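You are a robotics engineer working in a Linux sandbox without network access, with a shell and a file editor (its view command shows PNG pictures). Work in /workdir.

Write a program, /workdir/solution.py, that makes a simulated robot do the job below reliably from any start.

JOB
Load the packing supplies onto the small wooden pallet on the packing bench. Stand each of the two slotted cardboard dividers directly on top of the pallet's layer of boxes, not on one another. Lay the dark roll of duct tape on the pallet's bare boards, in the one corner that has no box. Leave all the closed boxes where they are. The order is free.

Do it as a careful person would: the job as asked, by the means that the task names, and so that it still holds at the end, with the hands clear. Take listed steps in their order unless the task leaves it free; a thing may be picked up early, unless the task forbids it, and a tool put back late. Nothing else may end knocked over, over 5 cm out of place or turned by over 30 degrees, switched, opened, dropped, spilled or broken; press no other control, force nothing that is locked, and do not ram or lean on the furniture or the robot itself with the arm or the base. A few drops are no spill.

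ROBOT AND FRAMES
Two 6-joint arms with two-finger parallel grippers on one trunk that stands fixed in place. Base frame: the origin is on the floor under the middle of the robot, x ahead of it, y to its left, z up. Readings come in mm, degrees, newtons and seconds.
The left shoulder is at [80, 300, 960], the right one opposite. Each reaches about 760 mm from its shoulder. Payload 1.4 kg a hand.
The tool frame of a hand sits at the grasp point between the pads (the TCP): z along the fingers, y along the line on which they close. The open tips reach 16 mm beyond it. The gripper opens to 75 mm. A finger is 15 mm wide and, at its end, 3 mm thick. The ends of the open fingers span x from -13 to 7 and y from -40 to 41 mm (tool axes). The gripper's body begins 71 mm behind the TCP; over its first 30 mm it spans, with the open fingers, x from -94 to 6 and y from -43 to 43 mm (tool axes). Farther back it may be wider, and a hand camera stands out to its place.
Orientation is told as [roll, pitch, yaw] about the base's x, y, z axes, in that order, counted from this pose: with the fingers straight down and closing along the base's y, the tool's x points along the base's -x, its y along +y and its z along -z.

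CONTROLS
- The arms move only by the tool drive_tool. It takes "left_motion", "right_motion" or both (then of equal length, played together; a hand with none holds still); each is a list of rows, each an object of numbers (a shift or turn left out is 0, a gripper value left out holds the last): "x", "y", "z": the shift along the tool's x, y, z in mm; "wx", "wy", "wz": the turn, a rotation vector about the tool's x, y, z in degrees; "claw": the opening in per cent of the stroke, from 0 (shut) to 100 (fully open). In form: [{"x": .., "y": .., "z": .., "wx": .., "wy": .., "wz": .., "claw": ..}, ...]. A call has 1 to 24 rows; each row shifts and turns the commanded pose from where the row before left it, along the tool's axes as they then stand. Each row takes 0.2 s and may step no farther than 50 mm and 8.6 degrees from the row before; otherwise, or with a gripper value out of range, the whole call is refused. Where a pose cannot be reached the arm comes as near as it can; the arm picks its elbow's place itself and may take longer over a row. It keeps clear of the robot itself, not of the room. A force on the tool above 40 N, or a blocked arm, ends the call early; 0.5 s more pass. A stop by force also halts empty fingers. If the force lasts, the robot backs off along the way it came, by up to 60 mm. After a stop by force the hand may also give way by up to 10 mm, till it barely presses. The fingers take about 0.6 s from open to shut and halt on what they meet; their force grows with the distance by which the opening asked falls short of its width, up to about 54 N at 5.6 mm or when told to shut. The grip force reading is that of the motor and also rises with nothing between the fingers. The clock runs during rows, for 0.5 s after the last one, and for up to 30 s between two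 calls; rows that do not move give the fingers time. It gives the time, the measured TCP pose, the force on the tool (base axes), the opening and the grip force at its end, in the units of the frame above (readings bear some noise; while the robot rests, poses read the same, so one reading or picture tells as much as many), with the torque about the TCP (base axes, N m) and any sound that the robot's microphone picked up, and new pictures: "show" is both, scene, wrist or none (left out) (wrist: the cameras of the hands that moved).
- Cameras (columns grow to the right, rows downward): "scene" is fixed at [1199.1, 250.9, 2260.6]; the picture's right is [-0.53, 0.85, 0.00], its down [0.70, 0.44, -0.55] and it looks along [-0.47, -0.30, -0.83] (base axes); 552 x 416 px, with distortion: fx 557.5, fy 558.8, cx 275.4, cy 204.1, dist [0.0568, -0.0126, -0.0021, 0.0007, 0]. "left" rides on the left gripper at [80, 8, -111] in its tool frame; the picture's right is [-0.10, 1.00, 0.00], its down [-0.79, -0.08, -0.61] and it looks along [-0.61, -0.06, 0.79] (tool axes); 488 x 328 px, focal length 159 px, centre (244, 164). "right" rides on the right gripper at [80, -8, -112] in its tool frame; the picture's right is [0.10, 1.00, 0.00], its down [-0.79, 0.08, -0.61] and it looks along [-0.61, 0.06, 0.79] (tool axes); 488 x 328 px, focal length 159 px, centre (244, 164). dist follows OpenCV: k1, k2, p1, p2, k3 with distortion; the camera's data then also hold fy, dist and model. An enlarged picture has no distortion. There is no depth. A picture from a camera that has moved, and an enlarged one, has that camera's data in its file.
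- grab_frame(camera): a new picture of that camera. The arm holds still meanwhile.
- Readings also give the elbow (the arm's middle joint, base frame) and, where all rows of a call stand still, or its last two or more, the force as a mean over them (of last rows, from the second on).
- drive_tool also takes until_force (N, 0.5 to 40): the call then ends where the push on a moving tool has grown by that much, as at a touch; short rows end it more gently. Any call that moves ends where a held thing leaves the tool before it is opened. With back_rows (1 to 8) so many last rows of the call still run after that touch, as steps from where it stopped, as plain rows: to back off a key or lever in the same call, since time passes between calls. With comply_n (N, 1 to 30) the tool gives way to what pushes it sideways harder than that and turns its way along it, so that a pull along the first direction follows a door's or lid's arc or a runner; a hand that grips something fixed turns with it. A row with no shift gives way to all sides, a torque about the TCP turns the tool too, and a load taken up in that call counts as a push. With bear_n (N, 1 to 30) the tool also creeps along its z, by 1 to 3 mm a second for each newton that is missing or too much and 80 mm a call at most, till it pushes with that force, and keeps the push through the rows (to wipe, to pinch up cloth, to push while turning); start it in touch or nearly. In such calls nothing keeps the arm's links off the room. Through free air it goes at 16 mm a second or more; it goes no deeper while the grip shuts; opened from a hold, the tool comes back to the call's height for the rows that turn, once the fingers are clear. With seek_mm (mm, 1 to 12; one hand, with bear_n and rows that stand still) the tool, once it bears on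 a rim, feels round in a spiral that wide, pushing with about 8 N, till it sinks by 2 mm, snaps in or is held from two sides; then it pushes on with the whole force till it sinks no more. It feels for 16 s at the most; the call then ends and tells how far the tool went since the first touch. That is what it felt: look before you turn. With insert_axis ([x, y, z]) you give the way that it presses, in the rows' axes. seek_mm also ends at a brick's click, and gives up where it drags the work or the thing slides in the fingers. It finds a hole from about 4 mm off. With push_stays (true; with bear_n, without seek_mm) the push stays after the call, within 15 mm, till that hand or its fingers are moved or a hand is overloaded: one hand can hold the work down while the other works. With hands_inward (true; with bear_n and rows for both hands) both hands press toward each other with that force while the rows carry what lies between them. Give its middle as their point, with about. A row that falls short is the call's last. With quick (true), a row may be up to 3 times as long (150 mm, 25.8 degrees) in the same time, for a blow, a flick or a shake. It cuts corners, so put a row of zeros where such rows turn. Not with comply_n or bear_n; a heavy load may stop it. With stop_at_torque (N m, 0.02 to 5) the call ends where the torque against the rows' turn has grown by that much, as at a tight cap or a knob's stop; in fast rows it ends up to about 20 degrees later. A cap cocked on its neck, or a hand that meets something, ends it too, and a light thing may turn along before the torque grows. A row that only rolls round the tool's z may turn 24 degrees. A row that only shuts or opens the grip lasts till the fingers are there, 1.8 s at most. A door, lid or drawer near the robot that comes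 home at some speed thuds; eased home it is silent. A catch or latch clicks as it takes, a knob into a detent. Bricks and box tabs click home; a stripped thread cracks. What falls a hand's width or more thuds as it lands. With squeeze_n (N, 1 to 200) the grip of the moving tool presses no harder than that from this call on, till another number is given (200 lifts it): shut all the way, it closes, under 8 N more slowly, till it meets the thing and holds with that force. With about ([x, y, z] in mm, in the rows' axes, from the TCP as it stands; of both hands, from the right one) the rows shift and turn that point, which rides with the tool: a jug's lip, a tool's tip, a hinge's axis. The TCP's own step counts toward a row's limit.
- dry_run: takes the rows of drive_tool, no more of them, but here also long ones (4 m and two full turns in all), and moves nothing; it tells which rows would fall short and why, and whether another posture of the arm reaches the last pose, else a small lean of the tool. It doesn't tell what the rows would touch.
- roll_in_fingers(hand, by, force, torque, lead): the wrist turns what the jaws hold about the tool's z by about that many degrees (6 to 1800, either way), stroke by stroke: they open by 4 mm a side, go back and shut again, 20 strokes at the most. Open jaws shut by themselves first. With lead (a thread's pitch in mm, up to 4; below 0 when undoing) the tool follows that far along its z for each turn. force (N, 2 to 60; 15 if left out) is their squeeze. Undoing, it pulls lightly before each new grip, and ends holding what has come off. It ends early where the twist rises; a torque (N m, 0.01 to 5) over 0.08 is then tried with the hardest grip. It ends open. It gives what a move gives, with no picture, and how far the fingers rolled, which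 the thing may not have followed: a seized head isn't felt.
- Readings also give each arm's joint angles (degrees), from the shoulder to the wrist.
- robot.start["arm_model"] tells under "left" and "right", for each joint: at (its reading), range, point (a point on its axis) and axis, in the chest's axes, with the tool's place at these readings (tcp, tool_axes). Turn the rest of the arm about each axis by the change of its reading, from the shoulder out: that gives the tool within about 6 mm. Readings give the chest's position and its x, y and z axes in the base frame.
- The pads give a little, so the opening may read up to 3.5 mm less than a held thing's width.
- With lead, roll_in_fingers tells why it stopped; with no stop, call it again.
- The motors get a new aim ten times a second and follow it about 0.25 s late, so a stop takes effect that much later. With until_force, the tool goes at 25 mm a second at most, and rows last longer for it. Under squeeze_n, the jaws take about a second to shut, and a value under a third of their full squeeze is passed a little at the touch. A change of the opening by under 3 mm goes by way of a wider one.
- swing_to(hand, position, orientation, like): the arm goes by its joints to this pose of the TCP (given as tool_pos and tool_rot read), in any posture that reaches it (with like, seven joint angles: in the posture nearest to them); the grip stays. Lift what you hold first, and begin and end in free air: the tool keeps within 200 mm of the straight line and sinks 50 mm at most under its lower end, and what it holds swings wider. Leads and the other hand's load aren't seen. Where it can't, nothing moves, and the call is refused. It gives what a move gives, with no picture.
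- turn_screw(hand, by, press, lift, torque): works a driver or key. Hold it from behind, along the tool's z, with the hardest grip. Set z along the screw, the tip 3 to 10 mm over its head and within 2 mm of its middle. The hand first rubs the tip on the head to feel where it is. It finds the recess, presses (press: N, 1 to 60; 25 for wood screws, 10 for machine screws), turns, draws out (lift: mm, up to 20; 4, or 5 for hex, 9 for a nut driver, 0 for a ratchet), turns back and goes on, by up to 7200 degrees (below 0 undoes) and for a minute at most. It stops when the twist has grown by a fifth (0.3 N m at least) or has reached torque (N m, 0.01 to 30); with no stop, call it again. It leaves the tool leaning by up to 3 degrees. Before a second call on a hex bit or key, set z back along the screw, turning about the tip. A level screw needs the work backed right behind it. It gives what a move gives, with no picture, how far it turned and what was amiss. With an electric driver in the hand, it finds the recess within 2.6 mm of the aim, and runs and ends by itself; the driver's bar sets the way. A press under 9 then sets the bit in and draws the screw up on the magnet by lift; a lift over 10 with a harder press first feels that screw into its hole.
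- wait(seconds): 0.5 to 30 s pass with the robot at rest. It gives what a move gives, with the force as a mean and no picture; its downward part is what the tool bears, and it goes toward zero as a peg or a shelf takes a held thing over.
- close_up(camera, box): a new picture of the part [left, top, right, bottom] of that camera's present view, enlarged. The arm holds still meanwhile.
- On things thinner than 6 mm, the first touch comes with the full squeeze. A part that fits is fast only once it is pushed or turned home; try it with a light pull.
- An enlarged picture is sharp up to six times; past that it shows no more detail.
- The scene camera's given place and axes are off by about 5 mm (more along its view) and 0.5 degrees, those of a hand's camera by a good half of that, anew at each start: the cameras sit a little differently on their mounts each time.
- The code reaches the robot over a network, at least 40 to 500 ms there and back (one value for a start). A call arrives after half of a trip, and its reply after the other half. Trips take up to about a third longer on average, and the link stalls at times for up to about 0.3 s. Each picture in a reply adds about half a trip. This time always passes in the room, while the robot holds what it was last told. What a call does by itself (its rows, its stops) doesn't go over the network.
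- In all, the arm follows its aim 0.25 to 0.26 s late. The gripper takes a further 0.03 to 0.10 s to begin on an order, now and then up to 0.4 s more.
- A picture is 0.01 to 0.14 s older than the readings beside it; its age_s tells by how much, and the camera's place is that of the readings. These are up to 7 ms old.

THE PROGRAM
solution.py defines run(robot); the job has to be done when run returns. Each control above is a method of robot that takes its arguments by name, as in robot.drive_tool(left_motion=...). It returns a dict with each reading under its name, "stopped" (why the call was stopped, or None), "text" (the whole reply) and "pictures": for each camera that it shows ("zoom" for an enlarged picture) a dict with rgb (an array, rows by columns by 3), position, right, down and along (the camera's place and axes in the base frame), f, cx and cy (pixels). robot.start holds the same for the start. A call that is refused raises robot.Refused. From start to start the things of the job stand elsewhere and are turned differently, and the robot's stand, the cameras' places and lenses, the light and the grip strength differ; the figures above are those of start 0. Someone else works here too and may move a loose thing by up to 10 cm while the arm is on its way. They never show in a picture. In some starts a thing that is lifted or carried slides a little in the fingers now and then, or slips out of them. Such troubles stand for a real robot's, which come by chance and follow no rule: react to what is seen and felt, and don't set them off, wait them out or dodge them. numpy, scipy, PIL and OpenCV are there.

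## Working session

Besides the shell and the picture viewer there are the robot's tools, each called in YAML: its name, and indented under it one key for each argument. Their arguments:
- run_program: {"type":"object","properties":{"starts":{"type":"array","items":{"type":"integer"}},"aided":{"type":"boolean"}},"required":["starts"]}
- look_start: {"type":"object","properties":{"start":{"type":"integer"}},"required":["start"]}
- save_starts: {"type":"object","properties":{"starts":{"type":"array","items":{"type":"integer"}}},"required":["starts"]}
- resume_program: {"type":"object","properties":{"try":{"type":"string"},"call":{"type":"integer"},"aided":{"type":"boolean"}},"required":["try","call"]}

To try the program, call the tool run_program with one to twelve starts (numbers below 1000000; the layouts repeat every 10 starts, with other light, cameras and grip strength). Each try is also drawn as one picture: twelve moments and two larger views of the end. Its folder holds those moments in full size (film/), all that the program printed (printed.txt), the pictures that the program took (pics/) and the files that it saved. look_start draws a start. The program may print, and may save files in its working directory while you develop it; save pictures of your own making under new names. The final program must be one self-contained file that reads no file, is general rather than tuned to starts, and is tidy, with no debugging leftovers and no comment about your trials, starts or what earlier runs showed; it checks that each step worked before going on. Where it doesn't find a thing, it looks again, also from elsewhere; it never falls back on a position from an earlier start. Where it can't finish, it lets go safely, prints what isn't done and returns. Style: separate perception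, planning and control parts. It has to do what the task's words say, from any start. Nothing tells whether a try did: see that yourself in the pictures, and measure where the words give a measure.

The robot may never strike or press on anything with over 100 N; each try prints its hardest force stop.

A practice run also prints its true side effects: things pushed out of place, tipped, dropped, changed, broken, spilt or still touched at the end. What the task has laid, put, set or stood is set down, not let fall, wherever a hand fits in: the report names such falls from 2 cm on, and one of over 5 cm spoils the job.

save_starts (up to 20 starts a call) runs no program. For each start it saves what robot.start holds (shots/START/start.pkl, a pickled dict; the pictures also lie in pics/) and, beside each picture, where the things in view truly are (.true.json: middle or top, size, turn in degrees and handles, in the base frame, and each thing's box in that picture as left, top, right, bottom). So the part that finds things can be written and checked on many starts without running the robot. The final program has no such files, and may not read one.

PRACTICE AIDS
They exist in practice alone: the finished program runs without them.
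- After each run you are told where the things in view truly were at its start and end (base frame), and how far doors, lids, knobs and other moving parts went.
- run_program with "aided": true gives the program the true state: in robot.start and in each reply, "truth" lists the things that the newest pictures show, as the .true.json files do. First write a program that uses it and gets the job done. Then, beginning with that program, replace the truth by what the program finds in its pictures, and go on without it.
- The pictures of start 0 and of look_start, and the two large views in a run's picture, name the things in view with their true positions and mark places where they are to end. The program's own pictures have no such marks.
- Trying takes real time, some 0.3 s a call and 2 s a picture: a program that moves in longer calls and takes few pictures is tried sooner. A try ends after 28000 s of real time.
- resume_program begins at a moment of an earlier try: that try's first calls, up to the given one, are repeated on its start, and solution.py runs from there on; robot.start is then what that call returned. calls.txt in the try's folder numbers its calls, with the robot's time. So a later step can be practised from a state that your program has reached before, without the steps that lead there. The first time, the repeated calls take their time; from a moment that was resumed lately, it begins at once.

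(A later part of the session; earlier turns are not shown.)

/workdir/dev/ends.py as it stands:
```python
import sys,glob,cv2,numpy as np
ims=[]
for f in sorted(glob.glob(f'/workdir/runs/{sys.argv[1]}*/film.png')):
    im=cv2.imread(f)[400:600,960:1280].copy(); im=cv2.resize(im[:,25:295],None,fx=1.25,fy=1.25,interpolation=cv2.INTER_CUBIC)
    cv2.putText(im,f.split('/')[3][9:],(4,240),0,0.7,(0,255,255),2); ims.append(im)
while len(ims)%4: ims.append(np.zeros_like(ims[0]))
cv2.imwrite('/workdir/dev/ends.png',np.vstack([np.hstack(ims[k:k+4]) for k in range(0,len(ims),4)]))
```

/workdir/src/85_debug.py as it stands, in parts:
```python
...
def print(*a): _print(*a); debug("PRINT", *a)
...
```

View /workdir/runs/027_start117/film.png

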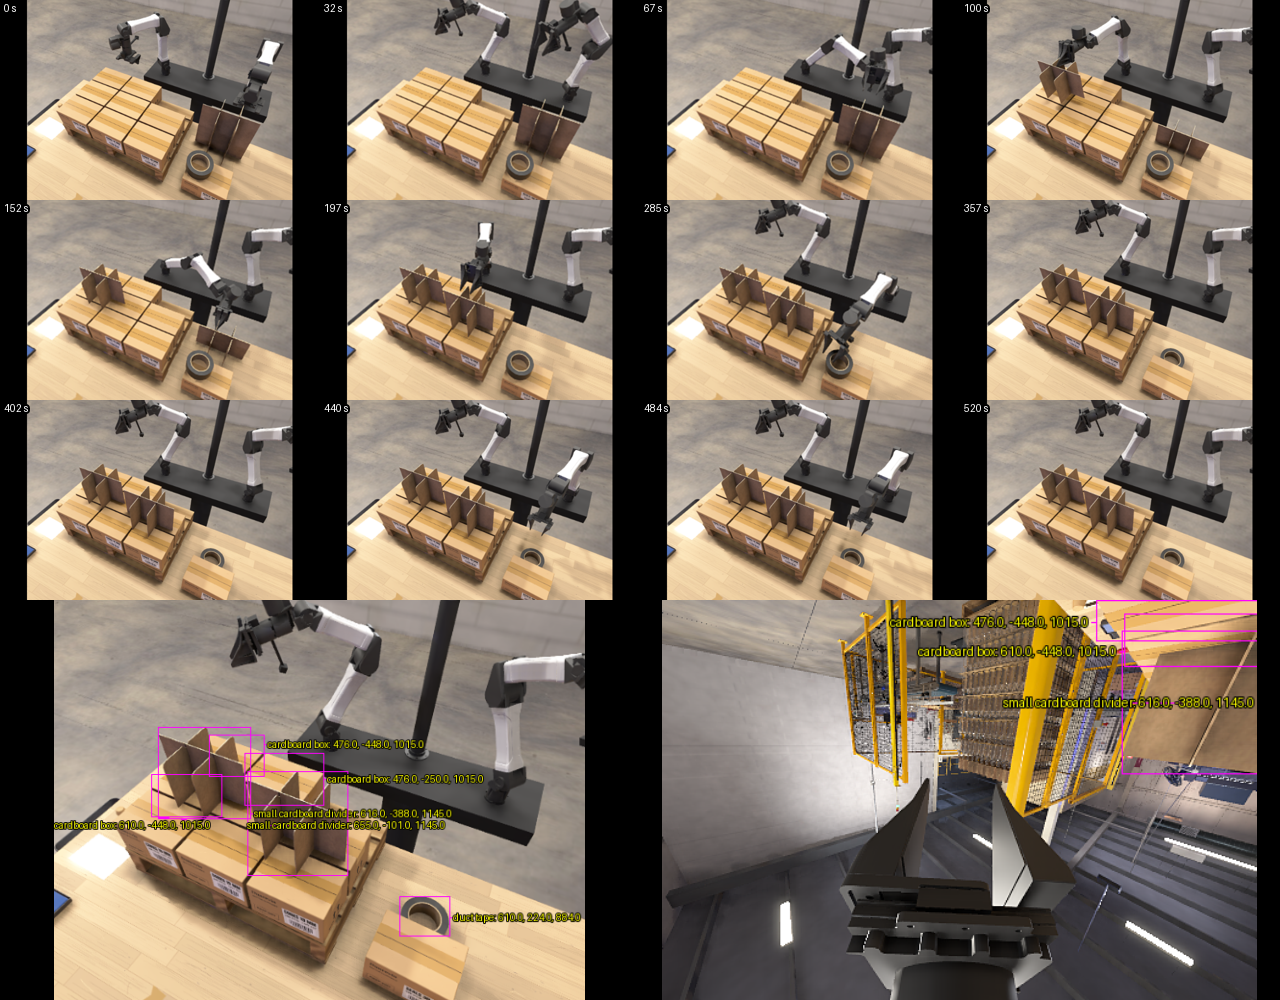

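```bash
cd /workdir && ls runs/027_start117/pics | grep png | tr '\n' ' ' | cut -c1-3000; echo; ls runs/027_start117/film; cat src/85_debug.py; cat dev/build.sh; ls dev
```

```text
000_left.png 000_right.png 000_scene.png 007_scene.png 008_zoom.png 010_zoom.png 014_right.png 015_scene.png 016_zoom.png 021_left.png 022_scene.png 023_zoom.png 026_scene.png 027_zoom.png 028_zoom.png 030_zoom.png 031_zoom.png 039_right.png 043_right.png 049_right.png 056_right.png 063_right.png 069_right.png 070_scene.png 071_zoom.png 074_right.png 075_scene.png 076_zoom.png 079_right.png 080_scene.png 081_zoom.png 099_scene.png 100_zoom.png 101_zoom.png 102_zoom.png 110_right.png 114_right.png 119_right.png 125_right.png 132_right.png 134_right.png 136_right.png 143_right.png 144_scene.png 145_zoom.png 148_right.png 149_scene.png 150_zoom.png 153_right.png 154_scene.png 155_zoom.png 170_scene.png 171_zoom.png 172_zoom.png 173_zoom.png 179_left.png 183_left.png 188_left.png 193_left.png 199_left.png 213_scene.png 214_zoom.png 215_zoom.png 216_zoom.png 221_left.png 226_left.png 231_left.png 236_left.png 242_left.png 246_left.png 252_left.png 260_scene.png 261_zoom.png 262_zoom.png 263_zoom.png 264_zoom.png 267_scene.png 268_zoom.png 269_zoom.png 272_right.png 273_zoom.png 274_zoom.png 282_left.png 283_scene.png 284_zoom.png 287_scene.png 288_zoom.png 289_zoom.png 290_zoom.png 291_zoom.png 294_scene.png 295_zoom.png 296_zoom.png 299_right.png 300_zoom.png 308_left.png 309_scene.png 310_zoom.png 313_scene.png 314_zoom.png 315_zoom.png 316_zoom.png 317_zoom.png 320_scene.png 321_zoom.png 322_zoom.png 325_right.png 326_zoom.png 334_left.png 335_scene.png 336_zoom.png 339_scene.png 340_zoom.png 341_zoom.png 342_zoom.png 343_zoom.png 346_scene.png 347_zoom.png 348_zoom.png 351_right.png 352_zoom.png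 360_left.png 361_scene.png 362_zoom.png 365_scene.png 366_zoom.png 367_zoom.png 368_zoom.png 369_zoom.png 372_scene.png 373_zoom.png 374_zoom.png 377_right.png 378_zoom.png 

00_0s.png
01_32s.png
02_67s.png
03_100s.png
04_152s.png
05_197s.png
06_285s.png
07_357s.png
08_402s.png
09_440s.png
10_484s.png
11_520s.png
import pickle
np.set_printoptions(precision=1, suppress=True)
LOG = []
CLOCK = {}
def fmt(a):
    if isinstance(a, Fit): return f"<{a.pose.p} yaw {a.pose.yaw:.1f} tilt {a.pose.tilt:.1f} s {a.support:.2f} n {a.extent:.0f}>"
    if isinstance(a, (float, np.floating)): return f"{a:.2f}"
    if isinstance(a, list): return " ".join(fmt(x) for x in a)
    return str(a)
def debug(*a):
    with open("debug.txt", "a") as f: f.write(f"{CLOCK.get('t', 0):.0f} " + " ".join(fmt(x) for x in a) + "\n")
_print = print
def print(*a): _print(*a); debug("PRINT", *a)
def overlay(view, items):
    im = view.rgb[:, :, ::-1].copy()
    for shape, pose, col in items:
        e = shape.seen_from(pose.local(view.pose.p)); e = e[view.depth(pose(middles(e))) > 15]
        for p, q in zip(view.project(pose(e[:, :3])), view.project(pose(e[:, 3:6]))):
            p, q = p + (q - p) * .25, p + (q - p) * .75
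            if np.abs([p, q]).max() < 5000: cv2.line(im, tuple((p * 16).astype(int)), tuple((q * 16).astype(int)), col, 1, cv2.LINE_AA, 4)
    return im
def debug_fit(what, shape, guess, fit, view, hand=None):
    k = len(LOG); LOG.append(0)
    debug(what, k, getattr(shape, "name", "layer"), fit, "moved", fit.pose.p - guess.p, *(["tcp in thing", fit.pose.local(hand.pose.p)] if hand else []))
    cv2.imwrite(f"fit{k:03d}.jpg", overlay(view, [(shape, guess, (0, 0, 255)), (shape, fit.pose, (0, 255, 0))]))
def debug_truth(job, thing, hand):
    if not job.eyes.scene.link.robot.start.get("truth"): return
    r = job.eyes.scene.link.robot.close_up(camera="scene", box=job.eyes.scene.whole.window(hand.pose.p[None], 60))
    if r.get("truth"): debug("TRUE", [(o["centre"], o["yaw"], o["tilt"]) for o in r["truth"] if thing.name in o["name"]])
def debug_grip(job, hand, thing, grip):
    debug("grip miss", thing.pose.local(hand.pose.p) - grip.pose.p, turn_vector(hand.pose.R @ (thing.pose @ grip.pose).R.T), "thing", thing.pose.p)
    debug_truth(job, thing, hand)


_drive0 = Hand._drive
def _drive1(self, rows, **o):
    try: _drive0(self, rows, **o)
    finally:
        r = self.link.readings
        CLOCK['t'] = r['time_s']
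        with open("moves.txt", "a") as f: f.write(f"{r['time_s']} {self.side} n{len(rows)} true {self.pose.p} aim {self.arm.pose(self.command).p} op {self.opening} ff {self._reading('finger_force')} F {self._reading('contact_force')} q {self.joints.round(2).tolist()} lead {(self.command - self.joints).round(2).tolist()} {r['stopped'] or ''} {[k for k in r['text'].split(chr(10)) if ':' not in k or 'sound' in k or 'hear' in k]}\n")
Hand._drive = _drive1



cd /workdir; cat src/[0-9]*.py > solution.py; python3 -m py_compile solution.py
base0.py
build.sh
devlib.py
e1.py
e2.py
e3.py
e4.py
ends.png
ends.py
final.sh
harness.py
harness55.py
kin.py
m0.png
m1.png
m2.png
mont.py
slides.py
t1.py
t10.py
t11.py
t12.py
t13.py
t14.py
t15.py
t16.py
t17.py
t18.py
t2.py
t3.py
t4.py
t5.py
t6.py
t7.py
t8.py
t9.py
v.png
```

```bash
cd /workdir && cat dev/mont.py; python3 - <<'E'
from PIL import Image, ImageDraw
names="193_left 199_left 216_zoom 242_left 246_left 252_left 264_zoom 269_zoom 272_right 274_zoom 282_left 284_zoom".split()
W,H=488,368
im=Image.new("RGB",(W*3,H*4))
for k,n in enumerate(names):
    p=Image.open(f"runs/027_start117/pics/{n}.png").convert("RGB"); p.thumbnail((W,H))
    ImageDraw.Draw(p).text((3,3),n,fill=(0,255,0))
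    im.paste(p,(k%3*W,k//3*H))
im.save("dev/m117.png")
E
```

```text
import cv2,sys,numpy as np,os
def mont(ims,out,cols=3,scale=1.0,names=None):
    H=max(i.shape[0] for i in ims);W=max(i.shape[1] for i in ims)
    rows=-(-len(ims)//cols); M=np.zeros((rows*H,cols*W,3),np.uint8)
    for k,i in enumerate(ims):
        y,x=k//cols*H,k%cols*W; M[y:y+i.shape[0],x:x+i.shape[1]]=i
        if names: cv2.putText(M,names[k],(x+4,y+16),0,.5,(0,255,255),1)
    if scale!=1: M=cv2.resize(M,None,fx=scale,fy=scale,interpolation=cv2.INTER_AREA if scale<1 else cv2.INTER_CUBIC)
    cv2.imwrite(out,M)
if __name__=='__main__':
    fs=sys.argv[3:]
    mont([cv2.imread(f) for f in fs],'/workdir/dev/v.png',int(sys.argv[1]),float(sys.argv[2]),[f.split('/')[-3][-12:]+' '+os.path.basename(f)[:-4] for f in fs])
```

View /workdir/dev/m117.png

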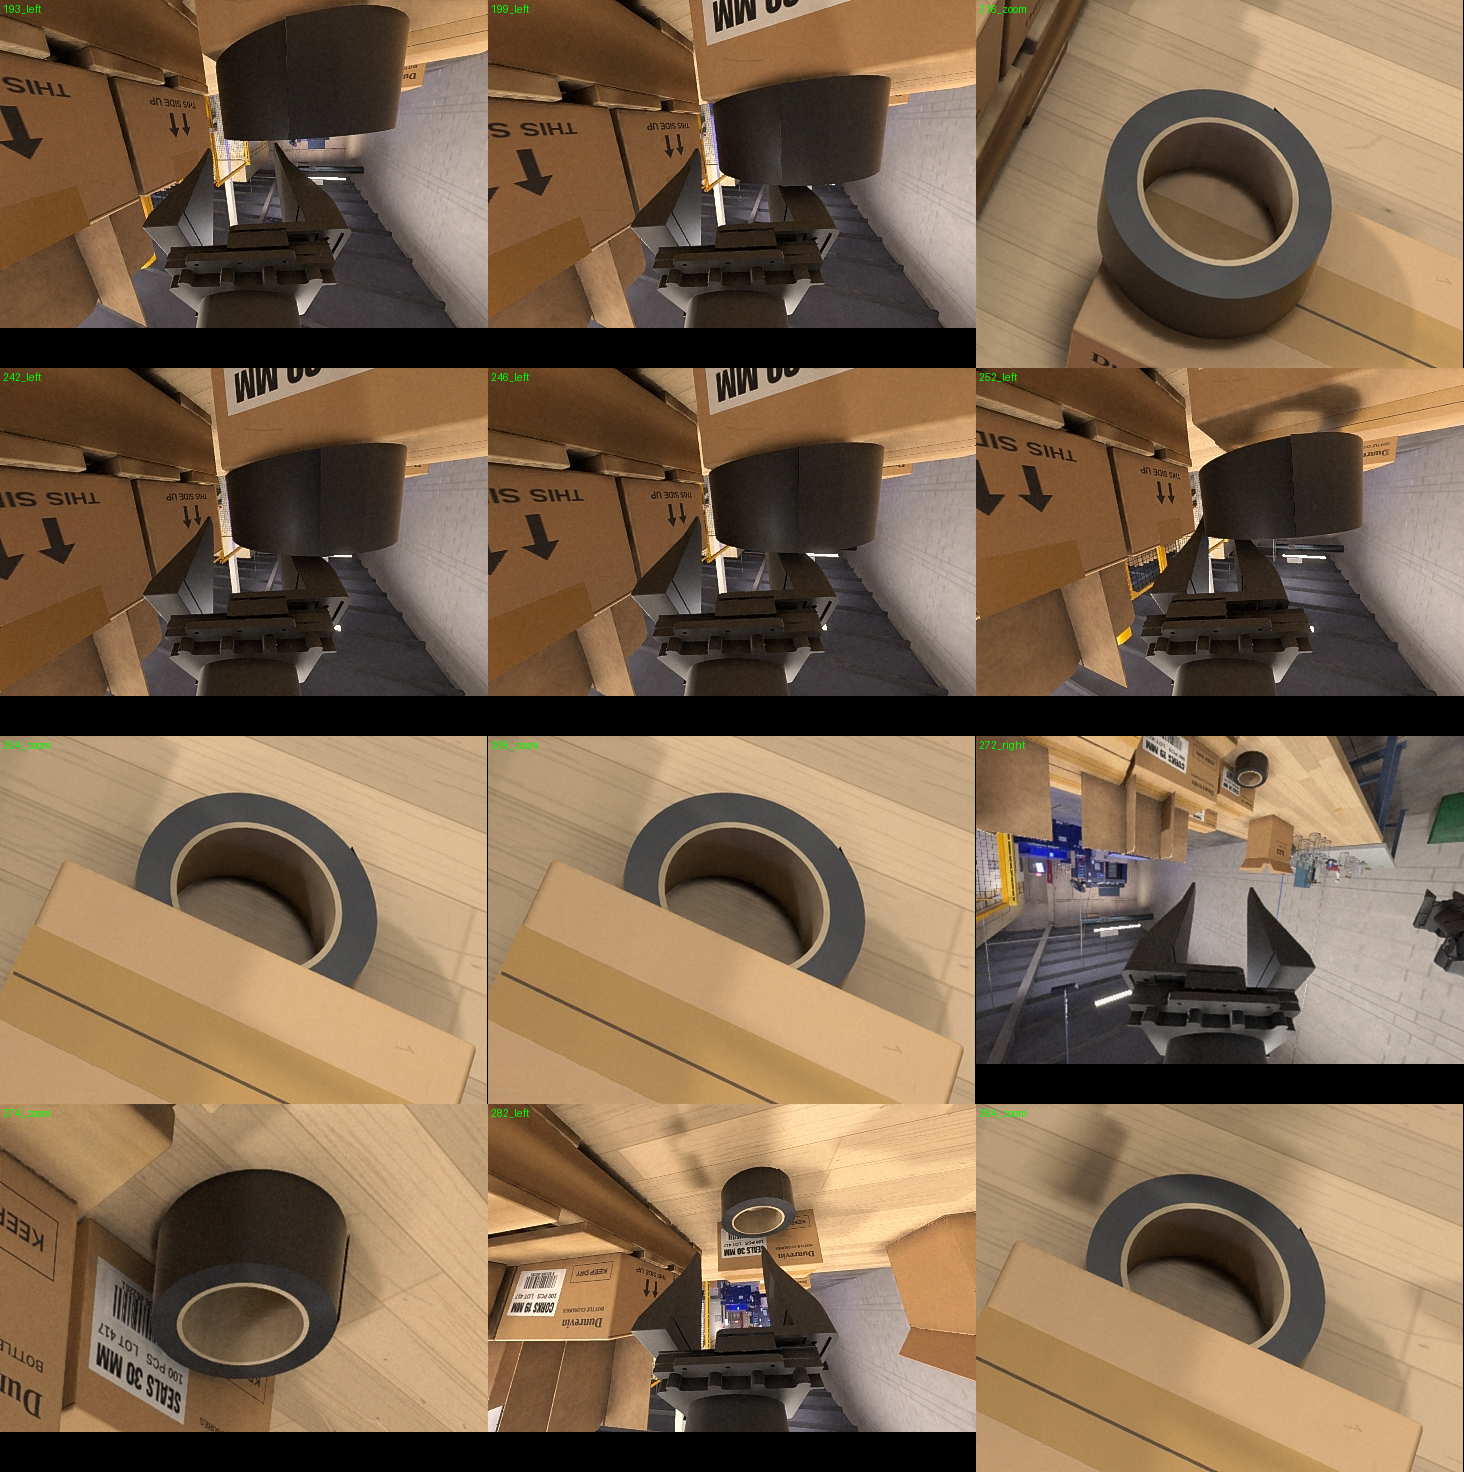

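```bash
cd /workdir && cp solution.py old/final_027.py && python3 dev/ends.py 027 && sh dev/build.sh && cat dev/harness.py | head -60; cat dev/slides.py; python3 dev/slides.py 026 | tail -40
```

```text
import pickle,sys,numpy as np
s=pickle.load(open(f'/workdir/shots/{sys.argv[1]}/start.pkl','rb'))
def plain(o):
    if isinstance(o,dict): return {k:plain(v) for k,v in o.items()}
    if isinstance(o,(list,tuple,np.ndarray)): return [plain(v) for v in o]
    return o.item() if hasattr(o,'item') else o
d={'arm_model':plain(s['arm_model']),'chest position':plain(s['chest position']),'pictures':{k:{'position':plain(s['pictures'][k]['position'])} for k in ('left','right')}}
print("FIRST =",repr(d))
print('''
class Resumed:
    def __init__(s, r): s.r = r; s.start = {**r.start, **FIRST, "truth": [1]}; s.Refused = r.Refused
    def __getattr__(s, k): return getattr(s.r, k)
def run(robot):
    Job(Resumed(robot)).work()
''')
import sys,glob,re
import numpy as np
for f in sorted(sum((glob.glob(f'/workdir/runs/{a}*/debug.txt') for a in sys.argv[1:]),[])):
    out=[]; cur=None; kind=None
    for l in open(f):
        m=re.match(r'\d+ plan (\w+) .*pitch ([\d.]+)',l)
        if m: kind,p0=m[1],float(m[2])
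        m=re.search(r'tcp in thing \[(.*)\]',l)
        if m: last=[float(x) for x in m[1].split()]
        m=re.match(r'(\d+) grip ([\d.]+) ',l)
        if m: cur=[f"{kind[0]}{p0:.0f} w{float(m[2]):.0f}"]; out.append(cur); prev=(last[2],p0); t0=int(m[1])
        m=re.match(r'(\d+) held ([\d.]+) [\d.]+ \[(.*)\] pitch ([\d.]+)',l)
        if m:
            z,p=float(m[3].split()[2]),float(m[4])
            if abs(z-prev[0])>3.5 or abs(p-prev[1])>5: cur.append(f"@{int(m[1])-t0} dz{z-prev[0]:+.0f} dp{p-prev[1]:+.0f}")
            prev=(z,p)
        if 'PRINT Setback' in l and cur is not None and ('left the tool' in l or 'slipped' in l or 'missed' in l): cur.append(f"@{int(l.split()[0])-t0} LOST")
    print(f.split('/')[3],' | '.join(' '.join(c) for c in out))
026_start100 d85 w1 | d80 w1 | t68 w22
026_start101 d95 w1 | d80 w1 | t62 w23
026_start102 d95 w1 | d85 w1 | t70 w23
026_start103 d95 w1 @19 dz+4 dp+3 | d80 w1 @30 dz+7 dp+6 | t62 w24 @6 dz+7 dp-4
026_start104 d80 w1 | d80 w1 | t54 w18 @7 LOST | t46 w21
026_start105 d95 w1 | d90 w1 | t72 w0 | t70 w0 | t76 w21
026_start106 d95 w1 | d95 w1 | t64 w22
026_start107 d95 w1 | d80 w1 | t64 w22
026_start108 d80 w1 | d75 w1 | t56 w23
026_start109 d95 w1 | d80 w1 | t62 w22
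```

View /workdir/dev/ends.png

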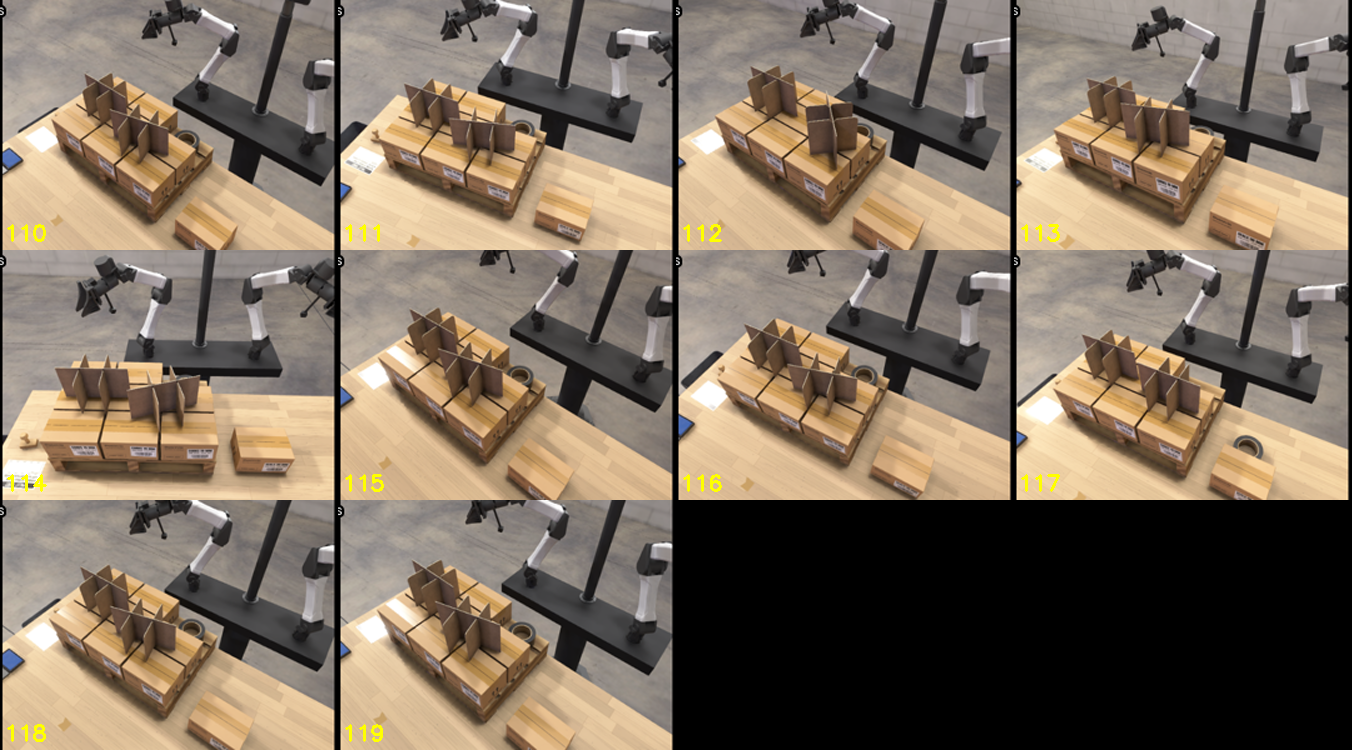

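run_program:
  starts: [117]
  aided: false

```text
start 117: the program ran to its end; ended at 334 s after 254 calls; force stops 0; side effects: none; picture: runs/028_start117/film.png
truly, at the start (base frame, mm): small cardboard divider middle [520.0, 230.0, 1085.0], turned -90.0 degrees; pallet stack top [610.0, -250.0, 1070.0], turned -90.0 degrees; small cardboard divider middle [520.0, 229.0, 935.0], turned -90.0 degrees; duct tape middle [716.0, 182.0, 994.0], turned -91.0 degrees; free pallet corner top [475.0, -50.0, 960.0], turned -90.0 degrees; cardboard box middle [476.0, -448.0, 1015.0], turned -90.0 degrees; cardboard box middle [476.0, -250.0, 1015.0], turned -90.0 degrees; cardboard box middle [610.0, -448.0, 1015.0], turned -90.0 degrees; cardboard box middle [610.0, -250.0, 1015.0], turned -91.0 degrees; small wooden pallet middle [610.0, -250.0, 910.0], turned -90.0 degrees; cardboard box middle [730.0, 230.0, 915.0], turned -90.0 degrees
truly, at the end (base frame, mm): small cardboard divider middle [612.0, -388.0, 1145.0], turned -90.0 degrees; small cardboard divider middle [673.0, -142.0, 1145.0], turned -75.0 degrees; duct tape middle [476.0, -46.0, 984.0], turned 97.0 degrees; cardboard box middle [476.0, -448.0, 1015.0], turned -90.0 degrees; cardboard box middle [476.0, -250.0, 1015.0], turned -90.0 degrees; cardboard box middle [610.0, -448.0, 1015.0], turned -90.0 degrees
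Setback: the left hand was stopped: stopped in row 8 (left hand): the held thing left the tool; the commanded pose is now the measured one.
Done: both dividers stand on the boxes and the tape lies in the free corner.
```

```bash
cd /workdir && python3 dev/slides.py 028 && awk '/plan tape/{f=1} f' runs/028_start117/debug.txt | cut -c1-200 | head -90; grep -n "left the tool" -B12 -A3 runs/028_start117/moves.txt | cut -c1-200
```

```text
028_start117 d95 w1 | d80 w1 | t66 w21 @9 LOST | t38 w21
208 plan tape [713.  190.3 966.7] left [-11.6 -43.5  44.3] pitch 62.00 [470.8 -36.5 958.1] -24.90
212 new way False
212 route left [ 419.  418. 1203.] [ 630.  169. 1106.]
218 sight 36 tape <[722.4 180.7 975.1] yaw -1.4 tilt 0.2 s 0.94 n 75> moved [ 9.4 -9.6  8.5] tcp in thing [-91.2 -16.  132.6]
218 learn left [ 0.2  0.3  1.5 -8.4  6.7 -8.1] 2.11 [-1.2 -0.4 -0.2 -0.9  3.8  5.6]
218 plan tape [720.1 188.  971.3] left [-10.6 -43.5  45.3] pitch 66.00 [470.8 -36.5 958.1] -24.90
221 new way False
221 route left [ 639.  167. 1112.]
222 sight 37 tape <[719.9 187.2 971.8] yaw -0.6 tilt 0.4 s 0.94 n 67> moved [-0.2 -0.7  0.5] tcp in thing [-82.2 -20.5 138.7]
222 learn left [ 0.  -0.   0.1  0.1  0.5 -0.6] 0.10 [-1.2 -0.4 -0.1 -0.9  3.9  5.6]
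227 sight 38 tape <[720.5 186.8 973.3] yaw -0.7 tilt 0.7 s 0.95 n 28> moved [ 0.2 -1.   1.7] tcp in thing [-29.4 -37.1  83.2]
227 learn left [ 0.2 -0.3  0.2 -0.5  0.7 -1.9] 0.49 [-1.2 -0.3  0.1 -1.4  4.   5.8]
231 sight 39 tape <[721.9 187.2 973.5] yaw -0.7 tilt 0.4 s 0.96 n 30> moved [ 0.2 -0.3  0.6] tcp in thing [-10.5 -43.5  68.8]
231 learn left [-0.2  0.1  0.1  0.1  0.5 -0.5] 0.10 [-1.1 -0.3  0.1 -1.3  4.   5.6]
235 sight 40 tape <[721.8 188.2 973.7] yaw -0.5 tilt 0.4 s 0.94 n 30> moved [0.2 0.7 0.8] tcp in thing [-11.  -43.7  45.8]
235 learn left [-0.   0.1 -0.1 -0.2 -0.6 -0.8] 0.06 [-1.1 -0.3  0.1 -1.3  4.   5.6]
235 grip miss [-0.4 -0.1  0.5] [ 0.1  0.6 -0.1] thing [721.6 187.6 972.9]
238 grip 20.80 57.90
244 sight 41 tape <[ 713.5  188.1 1003.6] yaw -1.2 tilt 0.3 s 0.90 n 30> moved [ 1.2 -1.8  0.1] tcp in thing [-11.8 -42.1  45.4]
244 held 20.80 0.32 [-11.8 -42.1  45.4] pitch 65.47 swing 0
244 route left [ 464.  110. 1037.] [ 411.   36. 1044.] [ 442.  -70. 1068.]
247 PRINT Setback: the left hand was stopped: stopped in row 8 (left hand): the held thing left the tool; the commanded pose is now the measured one.
251 new way False
251 route left [ 259.  537. 1240.]
257 measure 42 divider <[ 609.4 -382.4 1065.7] yaw 0.3 tilt 0.3 s 0.92 n 50> moved [0. 0. 0.]
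257 measure 43 divider <[ 671.4 -133.3 1068.3] yaw 15.4 tilt 0.2 s 0.90 n 60> moved [-0.1 -0.  -0. ]
257 measure 44 tape <[ 634.4  151.4 1057.2] yaw -12.3 tilt 2.4 s 0.09 n 79> moved [13.5 -3.4  5.8]
257 rough tape <[541.5 143.  856. ] yaw 0.0 tilt 0.0 s 0.91 n 79> <[611.9 160.6 968. ] yaw 0.0 tilt 0.0 s 0.23 n 79> <[ 694.7  151.8 1068.2] yaw 0.0 tilt 0.0 s 0.18 n 79> <[544.3 143.4 860. ] yaw 0.0 
257 measure 45 tape <[541.4 142.6 856. ] yaw -0.0 tilt 0.1 s 0.86 n 79> moved [-0.2 -0.4  0. ]
257 measure 46 tape <[541.3 142.6 856. ] yaw -0.0 tilt 0.1 s 0.85 n 79> moved [-2.9 -0.7 -4. ]
257 survey divider True [ 609.4 -382.4 1065.7] 0; divider True [ 671.4 -133.3 1068.3] 15; tape True [541.4 142.6 856. ] -0;
257 plan tape [541.4 142.6 856. ] left [11.4 45.3 46.9] pitch 38.00 [470.8 -36.5 958.1] -4.90
265 new way False
265 route left [482. 211. 998.]
269 sight 47 tape <[551.  141.6 856.4] yaw 1.3 tilt 0.5 s 0.95 n 78> moved [ 9.6 -1.   0.5] tcp in thing [-68.1  76.5 135.4]
269 learn left [-0.4 -0.3 -1.3 -8.7  3.6 -1.4] 1.89 [-0.8 -0.9  0.8 -1.4  3.   6.3]
269 plan tape [547.9 140.6 858.1] left [11.8 45.2 46.9] pitch 38.00 [470.8 -36.5 958.1] -4.90
272 new way False
272 route left [ 489.  209. 1000.]
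273 sight 48 tape <[548.1 141.2 858.5] yaw 0.7 tilt 0.5 s 0.91 n 77> moved [0.2 0.6 0.4] tcp in thing [-60.5  68.6 137.8]
273 learn left [-0.2 -0.3 -0.3 -0.6  0.1 -0.9] 0.43 [-0.8 -1.   0.9 -1.8  2.8  6.5]
278 sight 49 tape <[549.3 140.5 861.6] yaw 0.7 tilt 0.3 s 0.94 n 75> moved [0.2 0.3 2.7] tcp in thing [-7.  51.1 84.6]
278 learn left [ 0.   0.  -0.1 -0.1 -0.3 -2.6] 0.31 [-0.8 -0.9  1.1 -2.1  2.7  6.6]
282 sight 50 tape <[549.5 140.7 860.6] yaw 0.6 tilt 0.3 s 0.90 n 74> moved [0.2 0.5 0.8] tcp in thing [12.1 44.8 71.4]
282 learn left [-0.1  0.  -0.  -0.1 -0.3 -0.9] 0.12 [-0.8 -0.8  1.2 -2.2  2.6  6.5]
288 sight 51 tape <[550.  142.1 861. ] yaw 0.7 tilt 0.2 s 0.92 n 69> moved [0.5 1.9 0.9] tcp in thing [12.7 43.3 44. ]
288 learn left [-0.   0.1 -0.1 -0.3 -1.9 -0.9] 0.19 [-1.  -0.7  1.2 -2.2  2.6  6.5]
288 grip miss [ 0.9 -1.9 -2.9] [-0.4 -0.1 -0.4] thing [549.2 140.6 860.3]
291 grip 20.80 58.50
296 sight 52 tape <[536.3 142.3 887.7] yaw 1.0 tilt 1.6 s 0.87 n 65> moved [-0.1 -3.5 -0.4] tcp in thing [13.1 46.6 44.4]
296 held 20.80 1.60 [13.1 46.6 44.4] pitch 38.24 swing 0
296 route left [ 515.  201. 1015.] [ 458.  118. 1094.] [ 479.   48. 1070.] [ 488.    9. 1068.]
304 sight 53 tape <[ 471.1  -37.  1024.1] yaw -4.9 tilt 0.2 s 0.89 n 64> moved [ 0.1 -0.7 -0.3] tcp in thing [12.9 46.7 44.3]
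304 held 20.80 0.21 [12.9 46.7 44.3] pitch 38.22 swing 0
304 measure 54 tape <[ 462.3  -35.5 1018.6] yaw -6.1 tilt 0.5 s 0.74 n 48> moved [-8.8  1.5 -5.4]
304 learn left [ 0.4 -0.1 -1.2 -7.9  0.8 -5.1] 3.02 [-1.4 -1.3  2.4 -1.7  2.5  7.2]
304 hover [-7.6  0.3 61.8] 1.17
307 sight 55 tape <[ 470.6  -36.6 1009.2] yaw -5.2 tilt 0.6 s 0.88 n 65> moved [-0.2 -0.2 -0.5] tcp in thing [13.  46.8 44.9]
307 held 20.80 0.61 [13.  46.8 44.9] pitch 38.24 swing 0
307 measure 56 tape <[ 469.4  -37.5 1008.5] yaw -5.8 tilt 0.9 s 0.82 n 40> moved [-1.1 -0.9 -0.7]
307 learn left [-0.3 -0.7 -0.3 -0.8 -0.3 -0.4] 1.34 [-1.5 -1.6  3.  -2.2  2.5  7.4]
307 hover [-0.4 -0.9 51.2] 0.35
311 sight 57 tape <[469.7 -35.6 990.3] yaw -5.4 tilt 0.4 s 0.85 n 64> moved [-0.4  1.   0.3] tcp in thing [13.2 46.2 44.2]
311 held 20.80 0.43 [13.2 46.2 44.2] pitch 38.28 swing 0
311 measure 58 tape <[471.2 -36.9 991.1] yaw -5.7 tilt 1.6 s 0.83 n 35> moved [ 1.4 -1.3  0.8]
311 learn left [-0.4 -0.5 -0.1  0.1 -0.1  0.1] 0.87 [-1.5 -1.8  3.4 -2.8  2.4  7.5]
311 hover [-0.4  0.2 32.8] 0.13
320 down [ 2.2 -2.   0.7]
325 new way False
325 route left [ 259.  537. 1240.]
332 measure 59 divider <[ 609.4 -382.4 1065.7] yaw 0.3 tilt 0.3 s 0.92 n 50> moved [0. 0. 0.]
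332 measure 60 divider <[ 671.4 -133.3 1068.4] yaw 15.4 tilt 0.2 s 0.90 n 60> moved [0.1 0.  0.1]
332 measure 61 tape <[471.1 -39.4 955.1] yaw -4.7 tilt 0.4 s 0.93 n 39> moved [-1.9 -0.9 -3.7]
332 survey divider True [ 609.4 -382.4 1065.7] 0; divider True [ 671.4 -133.3 1068.4] 15; tape True [471.1 -39.4 955.1] -5;
332 PRINT Done: both dividers stand on the boxes and the tape lies in the free corner.
86-221.8 left n1 true [ 638.5  167.2 1111.2] aim [ 636.8  165.  1119.7] op 58.0 ff 0.0 F [7.2, -0.9, 4.1] q [10.39, 29.64, 60.83, 25.57, 80.79, 3.09] lead [0.2, -0.8, 0.19, -0.56, -0.12, 0.06]  []
87-224.7 left n3 true [ 655.8  161.3 1090.3] aim [ 659.2  158.9 1092.7] op 58.0 ff 0.0 F [-8.4, 2.0, -4.3] q [10.78, 33.57, 59.49, 22.97, 81.26, 3.17] lead [0.13, 0.71, -1.17, -0.18, -0.03, 0.23]  []
88-225.9 left n3 true [ 674.5  154.4 1079.2] aim [ 677.1  152.3 1076.6] op 58.0 ff 0.1 F [-0.1, 0.7, 1.8] q [10.96, 38.51, 54.52, 22.44, 81.02, 3.33] lead [0.11, 0.41, 0.23, -1.05, -0.04, 0.2]  []
89-227.1 left n3 true [ 691.7  150.3 1056.5] aim [ 694.4  147.  1055.8] op 58.0 ff 0.1 F [-13.5, 2.5, -4.6] q [11.02, 42.79, 52.77, 19.62, 81.1, 3.32] lead [0.32, 0.91, -1.26, 0.15, 0.42, 0.19]  []
90-229.8 left n3 true [ 702.1  146.8 1051.8] aim [ 703.5  143.8 1046. ] op 58.0 ff 0.0 F [-7.0, 3.1, -1.0] q [11.16, 46.36, 47.35, 21.66, 81.02, 3.36] lead [0.29, 0.97, -0.77, 0.28, 0.34, 0.33]  []
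91-231.1 left n3 true [ 711.3  144.  1041.8] aim [ 712.6  141.4 1036.2] op 58.0 ff 0.0 F [-15.6, 2.9, -4.7] q [11.24, 50.18, 42.4, 23.29, 81.09, 3.37] lead [0.27, 1.26, -1.54, 0.92, 0.45, 0.55]  []
92-233.6 left n2 true [ 712.2  143.5 1038.5] aim [ 711.9  142.9 1040.7] op 58.0 ff 0.0 F [4.0, -0.1, 0.8] q [11.31, 49.89, 43.9, 21.66, 81.15, 3.44] lead [0.1, -0.4, 0.5, -0.47, 0.22, 0.24]  []
93-235.1 left n4 true [ 710.6  144.  1019.1] aim [ 710.6  143.6 1028.1] op 58.0 ff 0.1 F [-2.0, 0.7, -1.8] q [11.29, 49.39, 48.37, 18.8, 81.1, 3.42] lead [0.08, -0.54, -0.37, 0.0, 0.25, 0.16]  []
94-237.8 left n1 true [ 710.4  144.2 1018.3] aim [ 710.4  143.1 1027.3] op 20.8 ff 57.9 F [0.5, -0.6, 0.5] q [11.23, 49.43, 48.21, 19.03, 81.14, 3.41] lead [0.14, -0.58, -0.21, -0.22, 0.21, 0.18]  []
95-240.4 left n3 true [ 707.   145.9 1020.5] aim [ 705.8  145.4 1042.2] op 20.8 ff 58.3 F [7.2, -1.6, 0.5] q [11.14, 49.25, 47.26, 21.15, 81.1, 3.48] lead [0.11, -1.48, -0.76, 0.28, 0.21, 0.11]  []
96-242.1 left n5 true [ 697.4  146.9 1026.7] aim [ 700.7  145.7 1067.1] op 20.8 ff 58.1 F [13.0, -2.5, -0.4] q [11.23, 48.23, 46.15, 25.22, 81.16, 3.75] lead [0.11, -2.28, -0.99, -2.11, 0.19, -0.37]  
97-243.5 left n4 true [ 700.9  146.5 1049.5] aim [ 705.5  146.8 1087.3] op 20.8 ff 58.4 F [11.3, -2.2, 0.4] q [11.11, 46.83, 46.17, 23.09, 80.79, 3.62] lead [0.05, -1.68, -1.24, -2.56, 0.44, -0.64]  [
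98:247.2 left n12 true [ 596.7  116.9 1095.5] aim [ 596.7  116.9 1095.5] op 0.0 ff 44.9 F [-3.2, 0.2, -1.2] q [14.68, 19.46, 82.18, 10.22, 74.24, -0.28] lead [0.0, 0.0, 0.0, 0.0, 0.0, 0.0] stopped in 
99-248.4 left n1 true [ 596.9  117.4 1095. ] aim [ 596.7  116.9 1095.5] op 49.6 ff 0.0 F [-3.0, 0.9, -0.3] q [14.67, 19.54, 82.04, 10.45, 74.41, -0.17] lead [0.02, -0.08, 0.14, -0.23, -0.16, -0.11]  [
100-249.6 left n3 true [ 597.8  116.2 1122.9] aim [ 597.5  115.2 1125.1] op 49.6 ff 0.0 F [-5.5, 0.9, -3.7] q [14.78, 19.81, 76.18, 14.97, 74.44, -0.31] lead [0.05, 0.03, -0.45, 0.34, -0.36, -0.55]  [
101-250.8 left n3 true [ 579.   125.6 1138.3] aim [ 574.2  128.4 1142.5] op 49.6 ff 0.0 F [4.9, -2.5, 2.3] q [14.28, 15.52, 78.19, 17.39, 74.07, -0.46] lead [-0.35, -1.06, 0.39, 0.68, -0.81, -0.67]  [
```

```bash
cd /workdir && python3 dev/slides.py 01 02 2>/dev/null | cut -c1-200 | tail -90
```

```text
011_start1 d95 w1 | d80 w1 | t62 w21 | t64 w17 | t38 w20
011_start13 d95 w1 | d80 w1 | t64 w23
011_start20 d85 w1 | d75 w1 | t66 w23
011_start21 d95 w1 | d80 w1 | t62 w23
011_start22 d95 w1 | d80 w1 | t66 w23
011_start23 d95 w1 | d80 w1 | t64 w22
011_start24 d80 w1 | d65 w1 | t52 w21
011_start25 d95 w1 | d80 w1 | t78 w20
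011_start26 d95 w1 | d80 w1 | t64 w23
011_start27 d95 w1 | d80 w1 | t62 w21
011_start28 d80 w1 | d70 w1 | t54 w22
011_start29 d95 w1 | d80 w1 | t62 w22
012_start1 d95 w1 | d75 w1 | t62 w19
012_start26 d95 w1 @3 LOST | d90 w1 | d90 w1 | d85 w1 | t66 w22 | d75 w1
012_start30 d85 w1 | d75 w1 | t70 w24
012_start31 d95 w1 | d75 w1 | d75 w1 | t62 w22
012_start32 d95 w1 | d80 w1 | t68 w23
012_start33 d95 w1 | d75 w1 | d75 w1 | t64 w21
012_start34 d80 w1 | d75 w1 | t52 w21
012_start35 d95 w1 | d90 w1 | t78 w22
012_start36 d95 w1 | d75 w1 | t64 w23
012_start37 d95 w1 | d75 w1 | t64 w23
012_start38 d80 w1 | d75 w1 | t54 w21
012_start39 d95 w1 | d75 w1 | t62 w23
014_start26 d95 w1 | d75 w1 | t64 w22
014_start31 d95 w1 @5 dz-4 dp+3 @13 dz+11 dp+4 | d75 w1 @14 dz+8 dp+4 | t62 w22
014_start40 d85 w1 | d75 w1 | t70 w22 @6 dz+2 dp-6
014_start41 d95 w1 | d75 w1 | t62 w21
014_start42 d95 w1 @15 dz+5 dp+11 | d80 w1 | t68 w21
014_start43 d95 w1 | d75 w1 | t64 w23
014_start44 d80 w1 | d80 w1 | t52 w21
014_start45 d95 w1 | d90 w1 | t76 w22
014_start46 d95 w1 | d80 w1 | t64 w22
014_start47 d95 w1 | d80 w1 @6 dz+4 dp-1 | t64 w22
014_start48 d80 w1 | d75 w1 | d75 w1 | t54 w20
014_start49 d95 w1 | d75 w1 @14 dz+2 dp+10 @24 dz-10 dp+0 | t64 w24
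015_start15 d95 w1 | d90 w1 | t70 w0 | t72 w23 @16 dz+3 dp-7
015_start5 d95 w1 | d80 w1 | t70 w0 | t72 w23
015_start55 d95 w1 | d80 w1 @6 dz+5 dp+5 | d85 w1 | t70 w0 | t70 w24 @8 LOST | t66 w23
016_start0 d85 w1 | d80 w1 @24 dz+8 dp+5 | d85 w1 | t70 w21 @11 LOST | t64 w21
016_start2 d95 w1 | d80 w1 | t70 w22
```

```bash
cd /workdir && ls src && cat dev/devlib.py | head -60 && python3 - <<'E'
import json
print(json.load(open('runs/027_start117/pics/264_zoom.json')))
E
grep -n "pallet.boxes()\|self.stands\|\.seen" src/*.py | cut -c1-170
```

```text
10_geometry.py
20_vision.py
30_world.py
40_arm.py
50_plan.py
60_control.py
70_job.py
85_debug.py
90_run.py
import sys,pickle,json,time,glob,os; sys.path.insert(0,'/workdir/dev')
from mont import mont
for f in sorted(glob.glob('/workdir/src/[0-8]*.py')): exec(compile(open(f).read(),f,'exec'))
np.set_printoptions(precision=1,suppress=True)
def start(i): return pickle.load(open(f'/workdir/shots/{i}/start.pkl','rb'))
def truth(i): return json.load(open(f'/workdir/shots/{i}/pics/000_scene.true.json'))['things']
def loadpic(f):
    p=json.load(open(f[:-4]+'.json')); p['rgb']=cv2.imread(f)[:,:,::-1].copy(); return p
def draw(view,items,k=1):
    im=cv2.resize(view.rgb[:,:,::-1],None,fx=k,fy=k,interpolation=cv2.INTER_CUBIC).copy()
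    for shape,pose,col in items:
        e=shape.seen_from(pose.local(view.pose.p))
        e=e[view.depth(pose(middles(e)))>15]
        a=(view.project(pose(e[:,:3]))+.5)*k-.5; b=(view.project(pose(e[:,3:6]))+.5)*k-.5
        for p,q in zip(a,b):
            p,q=p+(q-p)*.25,p+(q-p)*.75
            if np.abs([p,q]).max()<5000: cv2.line(im,tuple((p*16).astype(int)),tuple((q*16).astype(int)),col,1,cv2.LINE_AA,4)
    return im
def draw_support(view,shape,pose,solids,k=2):
    im=cv2.resize(view.rgb[:,:,::-1],None,fx=k,fy=k,interpolation=cv2.INTER_CUBIC).copy()
    o=Outline(shape,pose,view,solids)
    if len(o.points):
        st,off=o.crossings(); b=(st*np.exp(-0.5*(off/1.3)**2)).max(1)
        for p,q,v in zip((o.start+.5)*k-.5,(o.end+.5)*k-.5,b):
            p,q=p+(q-p)*.3,p+(q-p)*.7
            cv2.line(im,tuple((p*16).astype(int)),tuple((q*16).astype(int)),(0,int(255*v),int(255*(1-v))),1,cv2.LINE_AA,4)
    return im
JD=np.array([1.2,1.0,1.2,3.0,2.2,2.5])
def mount(s,side):
    arm=Arm(s,side)
    read=Pose(np.array(s[side+'_tool_pos'],float),Rotation.from_euler('xyz',s[side+'_tool_rot'],degrees=True).as_matrix()@FINGERS_DOWN)
    return arm, read.inverse()@View(s['pictures'][side]).pose
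def doubt(arm,tool):
    q=arm.solve(tool.p,tool.R)[0]; p0=arm.pose(q)
    return np.array([p0.twist_to(arm.pose(q+0.1*d),p0.p)*10 for d in np.diag(JD)])
{'position': [1173.4, 219.6, 1849.3], 'right': [-0.4585, 0.8887, 0.0], 'down': [0.637, 0.3287, -0.6973], 'along': [-0.6196, -0.3197, -0.7168], 'f': 2392.9, 'cx': -318.9, 'cy': -512.4, 'age_s': 0.04}
src/20_vision.py:50:            ends = thing.shape.seen_from(thing.pose.local(self.pose.p))[:, :6].reshape(-1, 2, 3)
src/20_vision.py:233:        edges = unhidden(shape.seen_from(pose.local(view.pose.p)), solids, view.pose.p, pose)
src/30_world.py:24:        if not other.seen:
src/30_world.py:81:        if not thing.seen or thing.pose.tilt > 6:
src/30_world.py:186:            if thing.pose and not thing.seen:
src/30_world.py:187:                solids = pallet.boxes() + solids_of(things, thing)
src/30_world.py:190:                    thing.pose, thing.seen = fit.pose, True
src/30_world.py:192:            if thing.seen:
src/30_world.py:194:            seen = [other for other in things if other.seen]
src/30_world.py:201:                pose = self._search(camera, thing.shape, feet, pallet.boxes() + solids_of(seen), seen)
src/30_world.py:203:                thing.pose, thing.seen = pose, True
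src/50_plan.py:138:        self.stands = []   # what the tape was found lying on
src/50_plan.py:144:        waiting = [thing for thing in self.things if thing.seen and not self.pallet.holds(thing)]
src/50_plan.py:150:            if thing.shape is TAPE_SHAPE and abs(raised - BOX[2]) < 25 and not self.stands:
src/50_plan.py:152:                self.stands = [block(Pose(thing.pose.p, self.pallet.pose.R), [-x, -y, -raised], [x, y, 0])]
src/50_plan.py:158:        return [plate, mast, unknown, *self.pallet.solids(), *self.stands, *solids_of(self.things, without),
src/50_plan.py:242:        if not any(np.linalg.norm(stand.pose(stand.half * Z) - thing.pose.p) < 15 for stand in self.stands):
src/70_job.py:74:            thing.seen = False
src/70_job.py:79:            if all(thing.seen for thing in self.things):
src/70_job.py:82:            for missing in (thing for thing in self.things if not thing.seen):
src/70_job.py:87:            thing.pose = thing.pose if thing.seen else None
src/70_job.py:89:        debug("survey", [f"{t.name} {t.seen} {t.pose.p if t.pose else None} {t.pose.yaw if t.pose else 0:.0f};" for t in self.things])
src/70_job.py:95:            if not self.eyes.follow(hand, thing, self.pallet.boxes()):
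src/70_job.py:138:        return self.pallet.boxes() + solids_of(self.things, thing)
src/70_job.py:210:                   if thing.seen and thing.tries < MOST_TRIES and not self.pallet.holds(thing)
src/70_job.py:227:            print(f"Not done: {thing.name}", "not in its place." if thing.seen else "not seen at the last look.")
src/85_debug.py:17:        e = shape.seen_from(pose.local(view.pose.p)); e = e[view.depth(pose(middles(e))) > 15]
```

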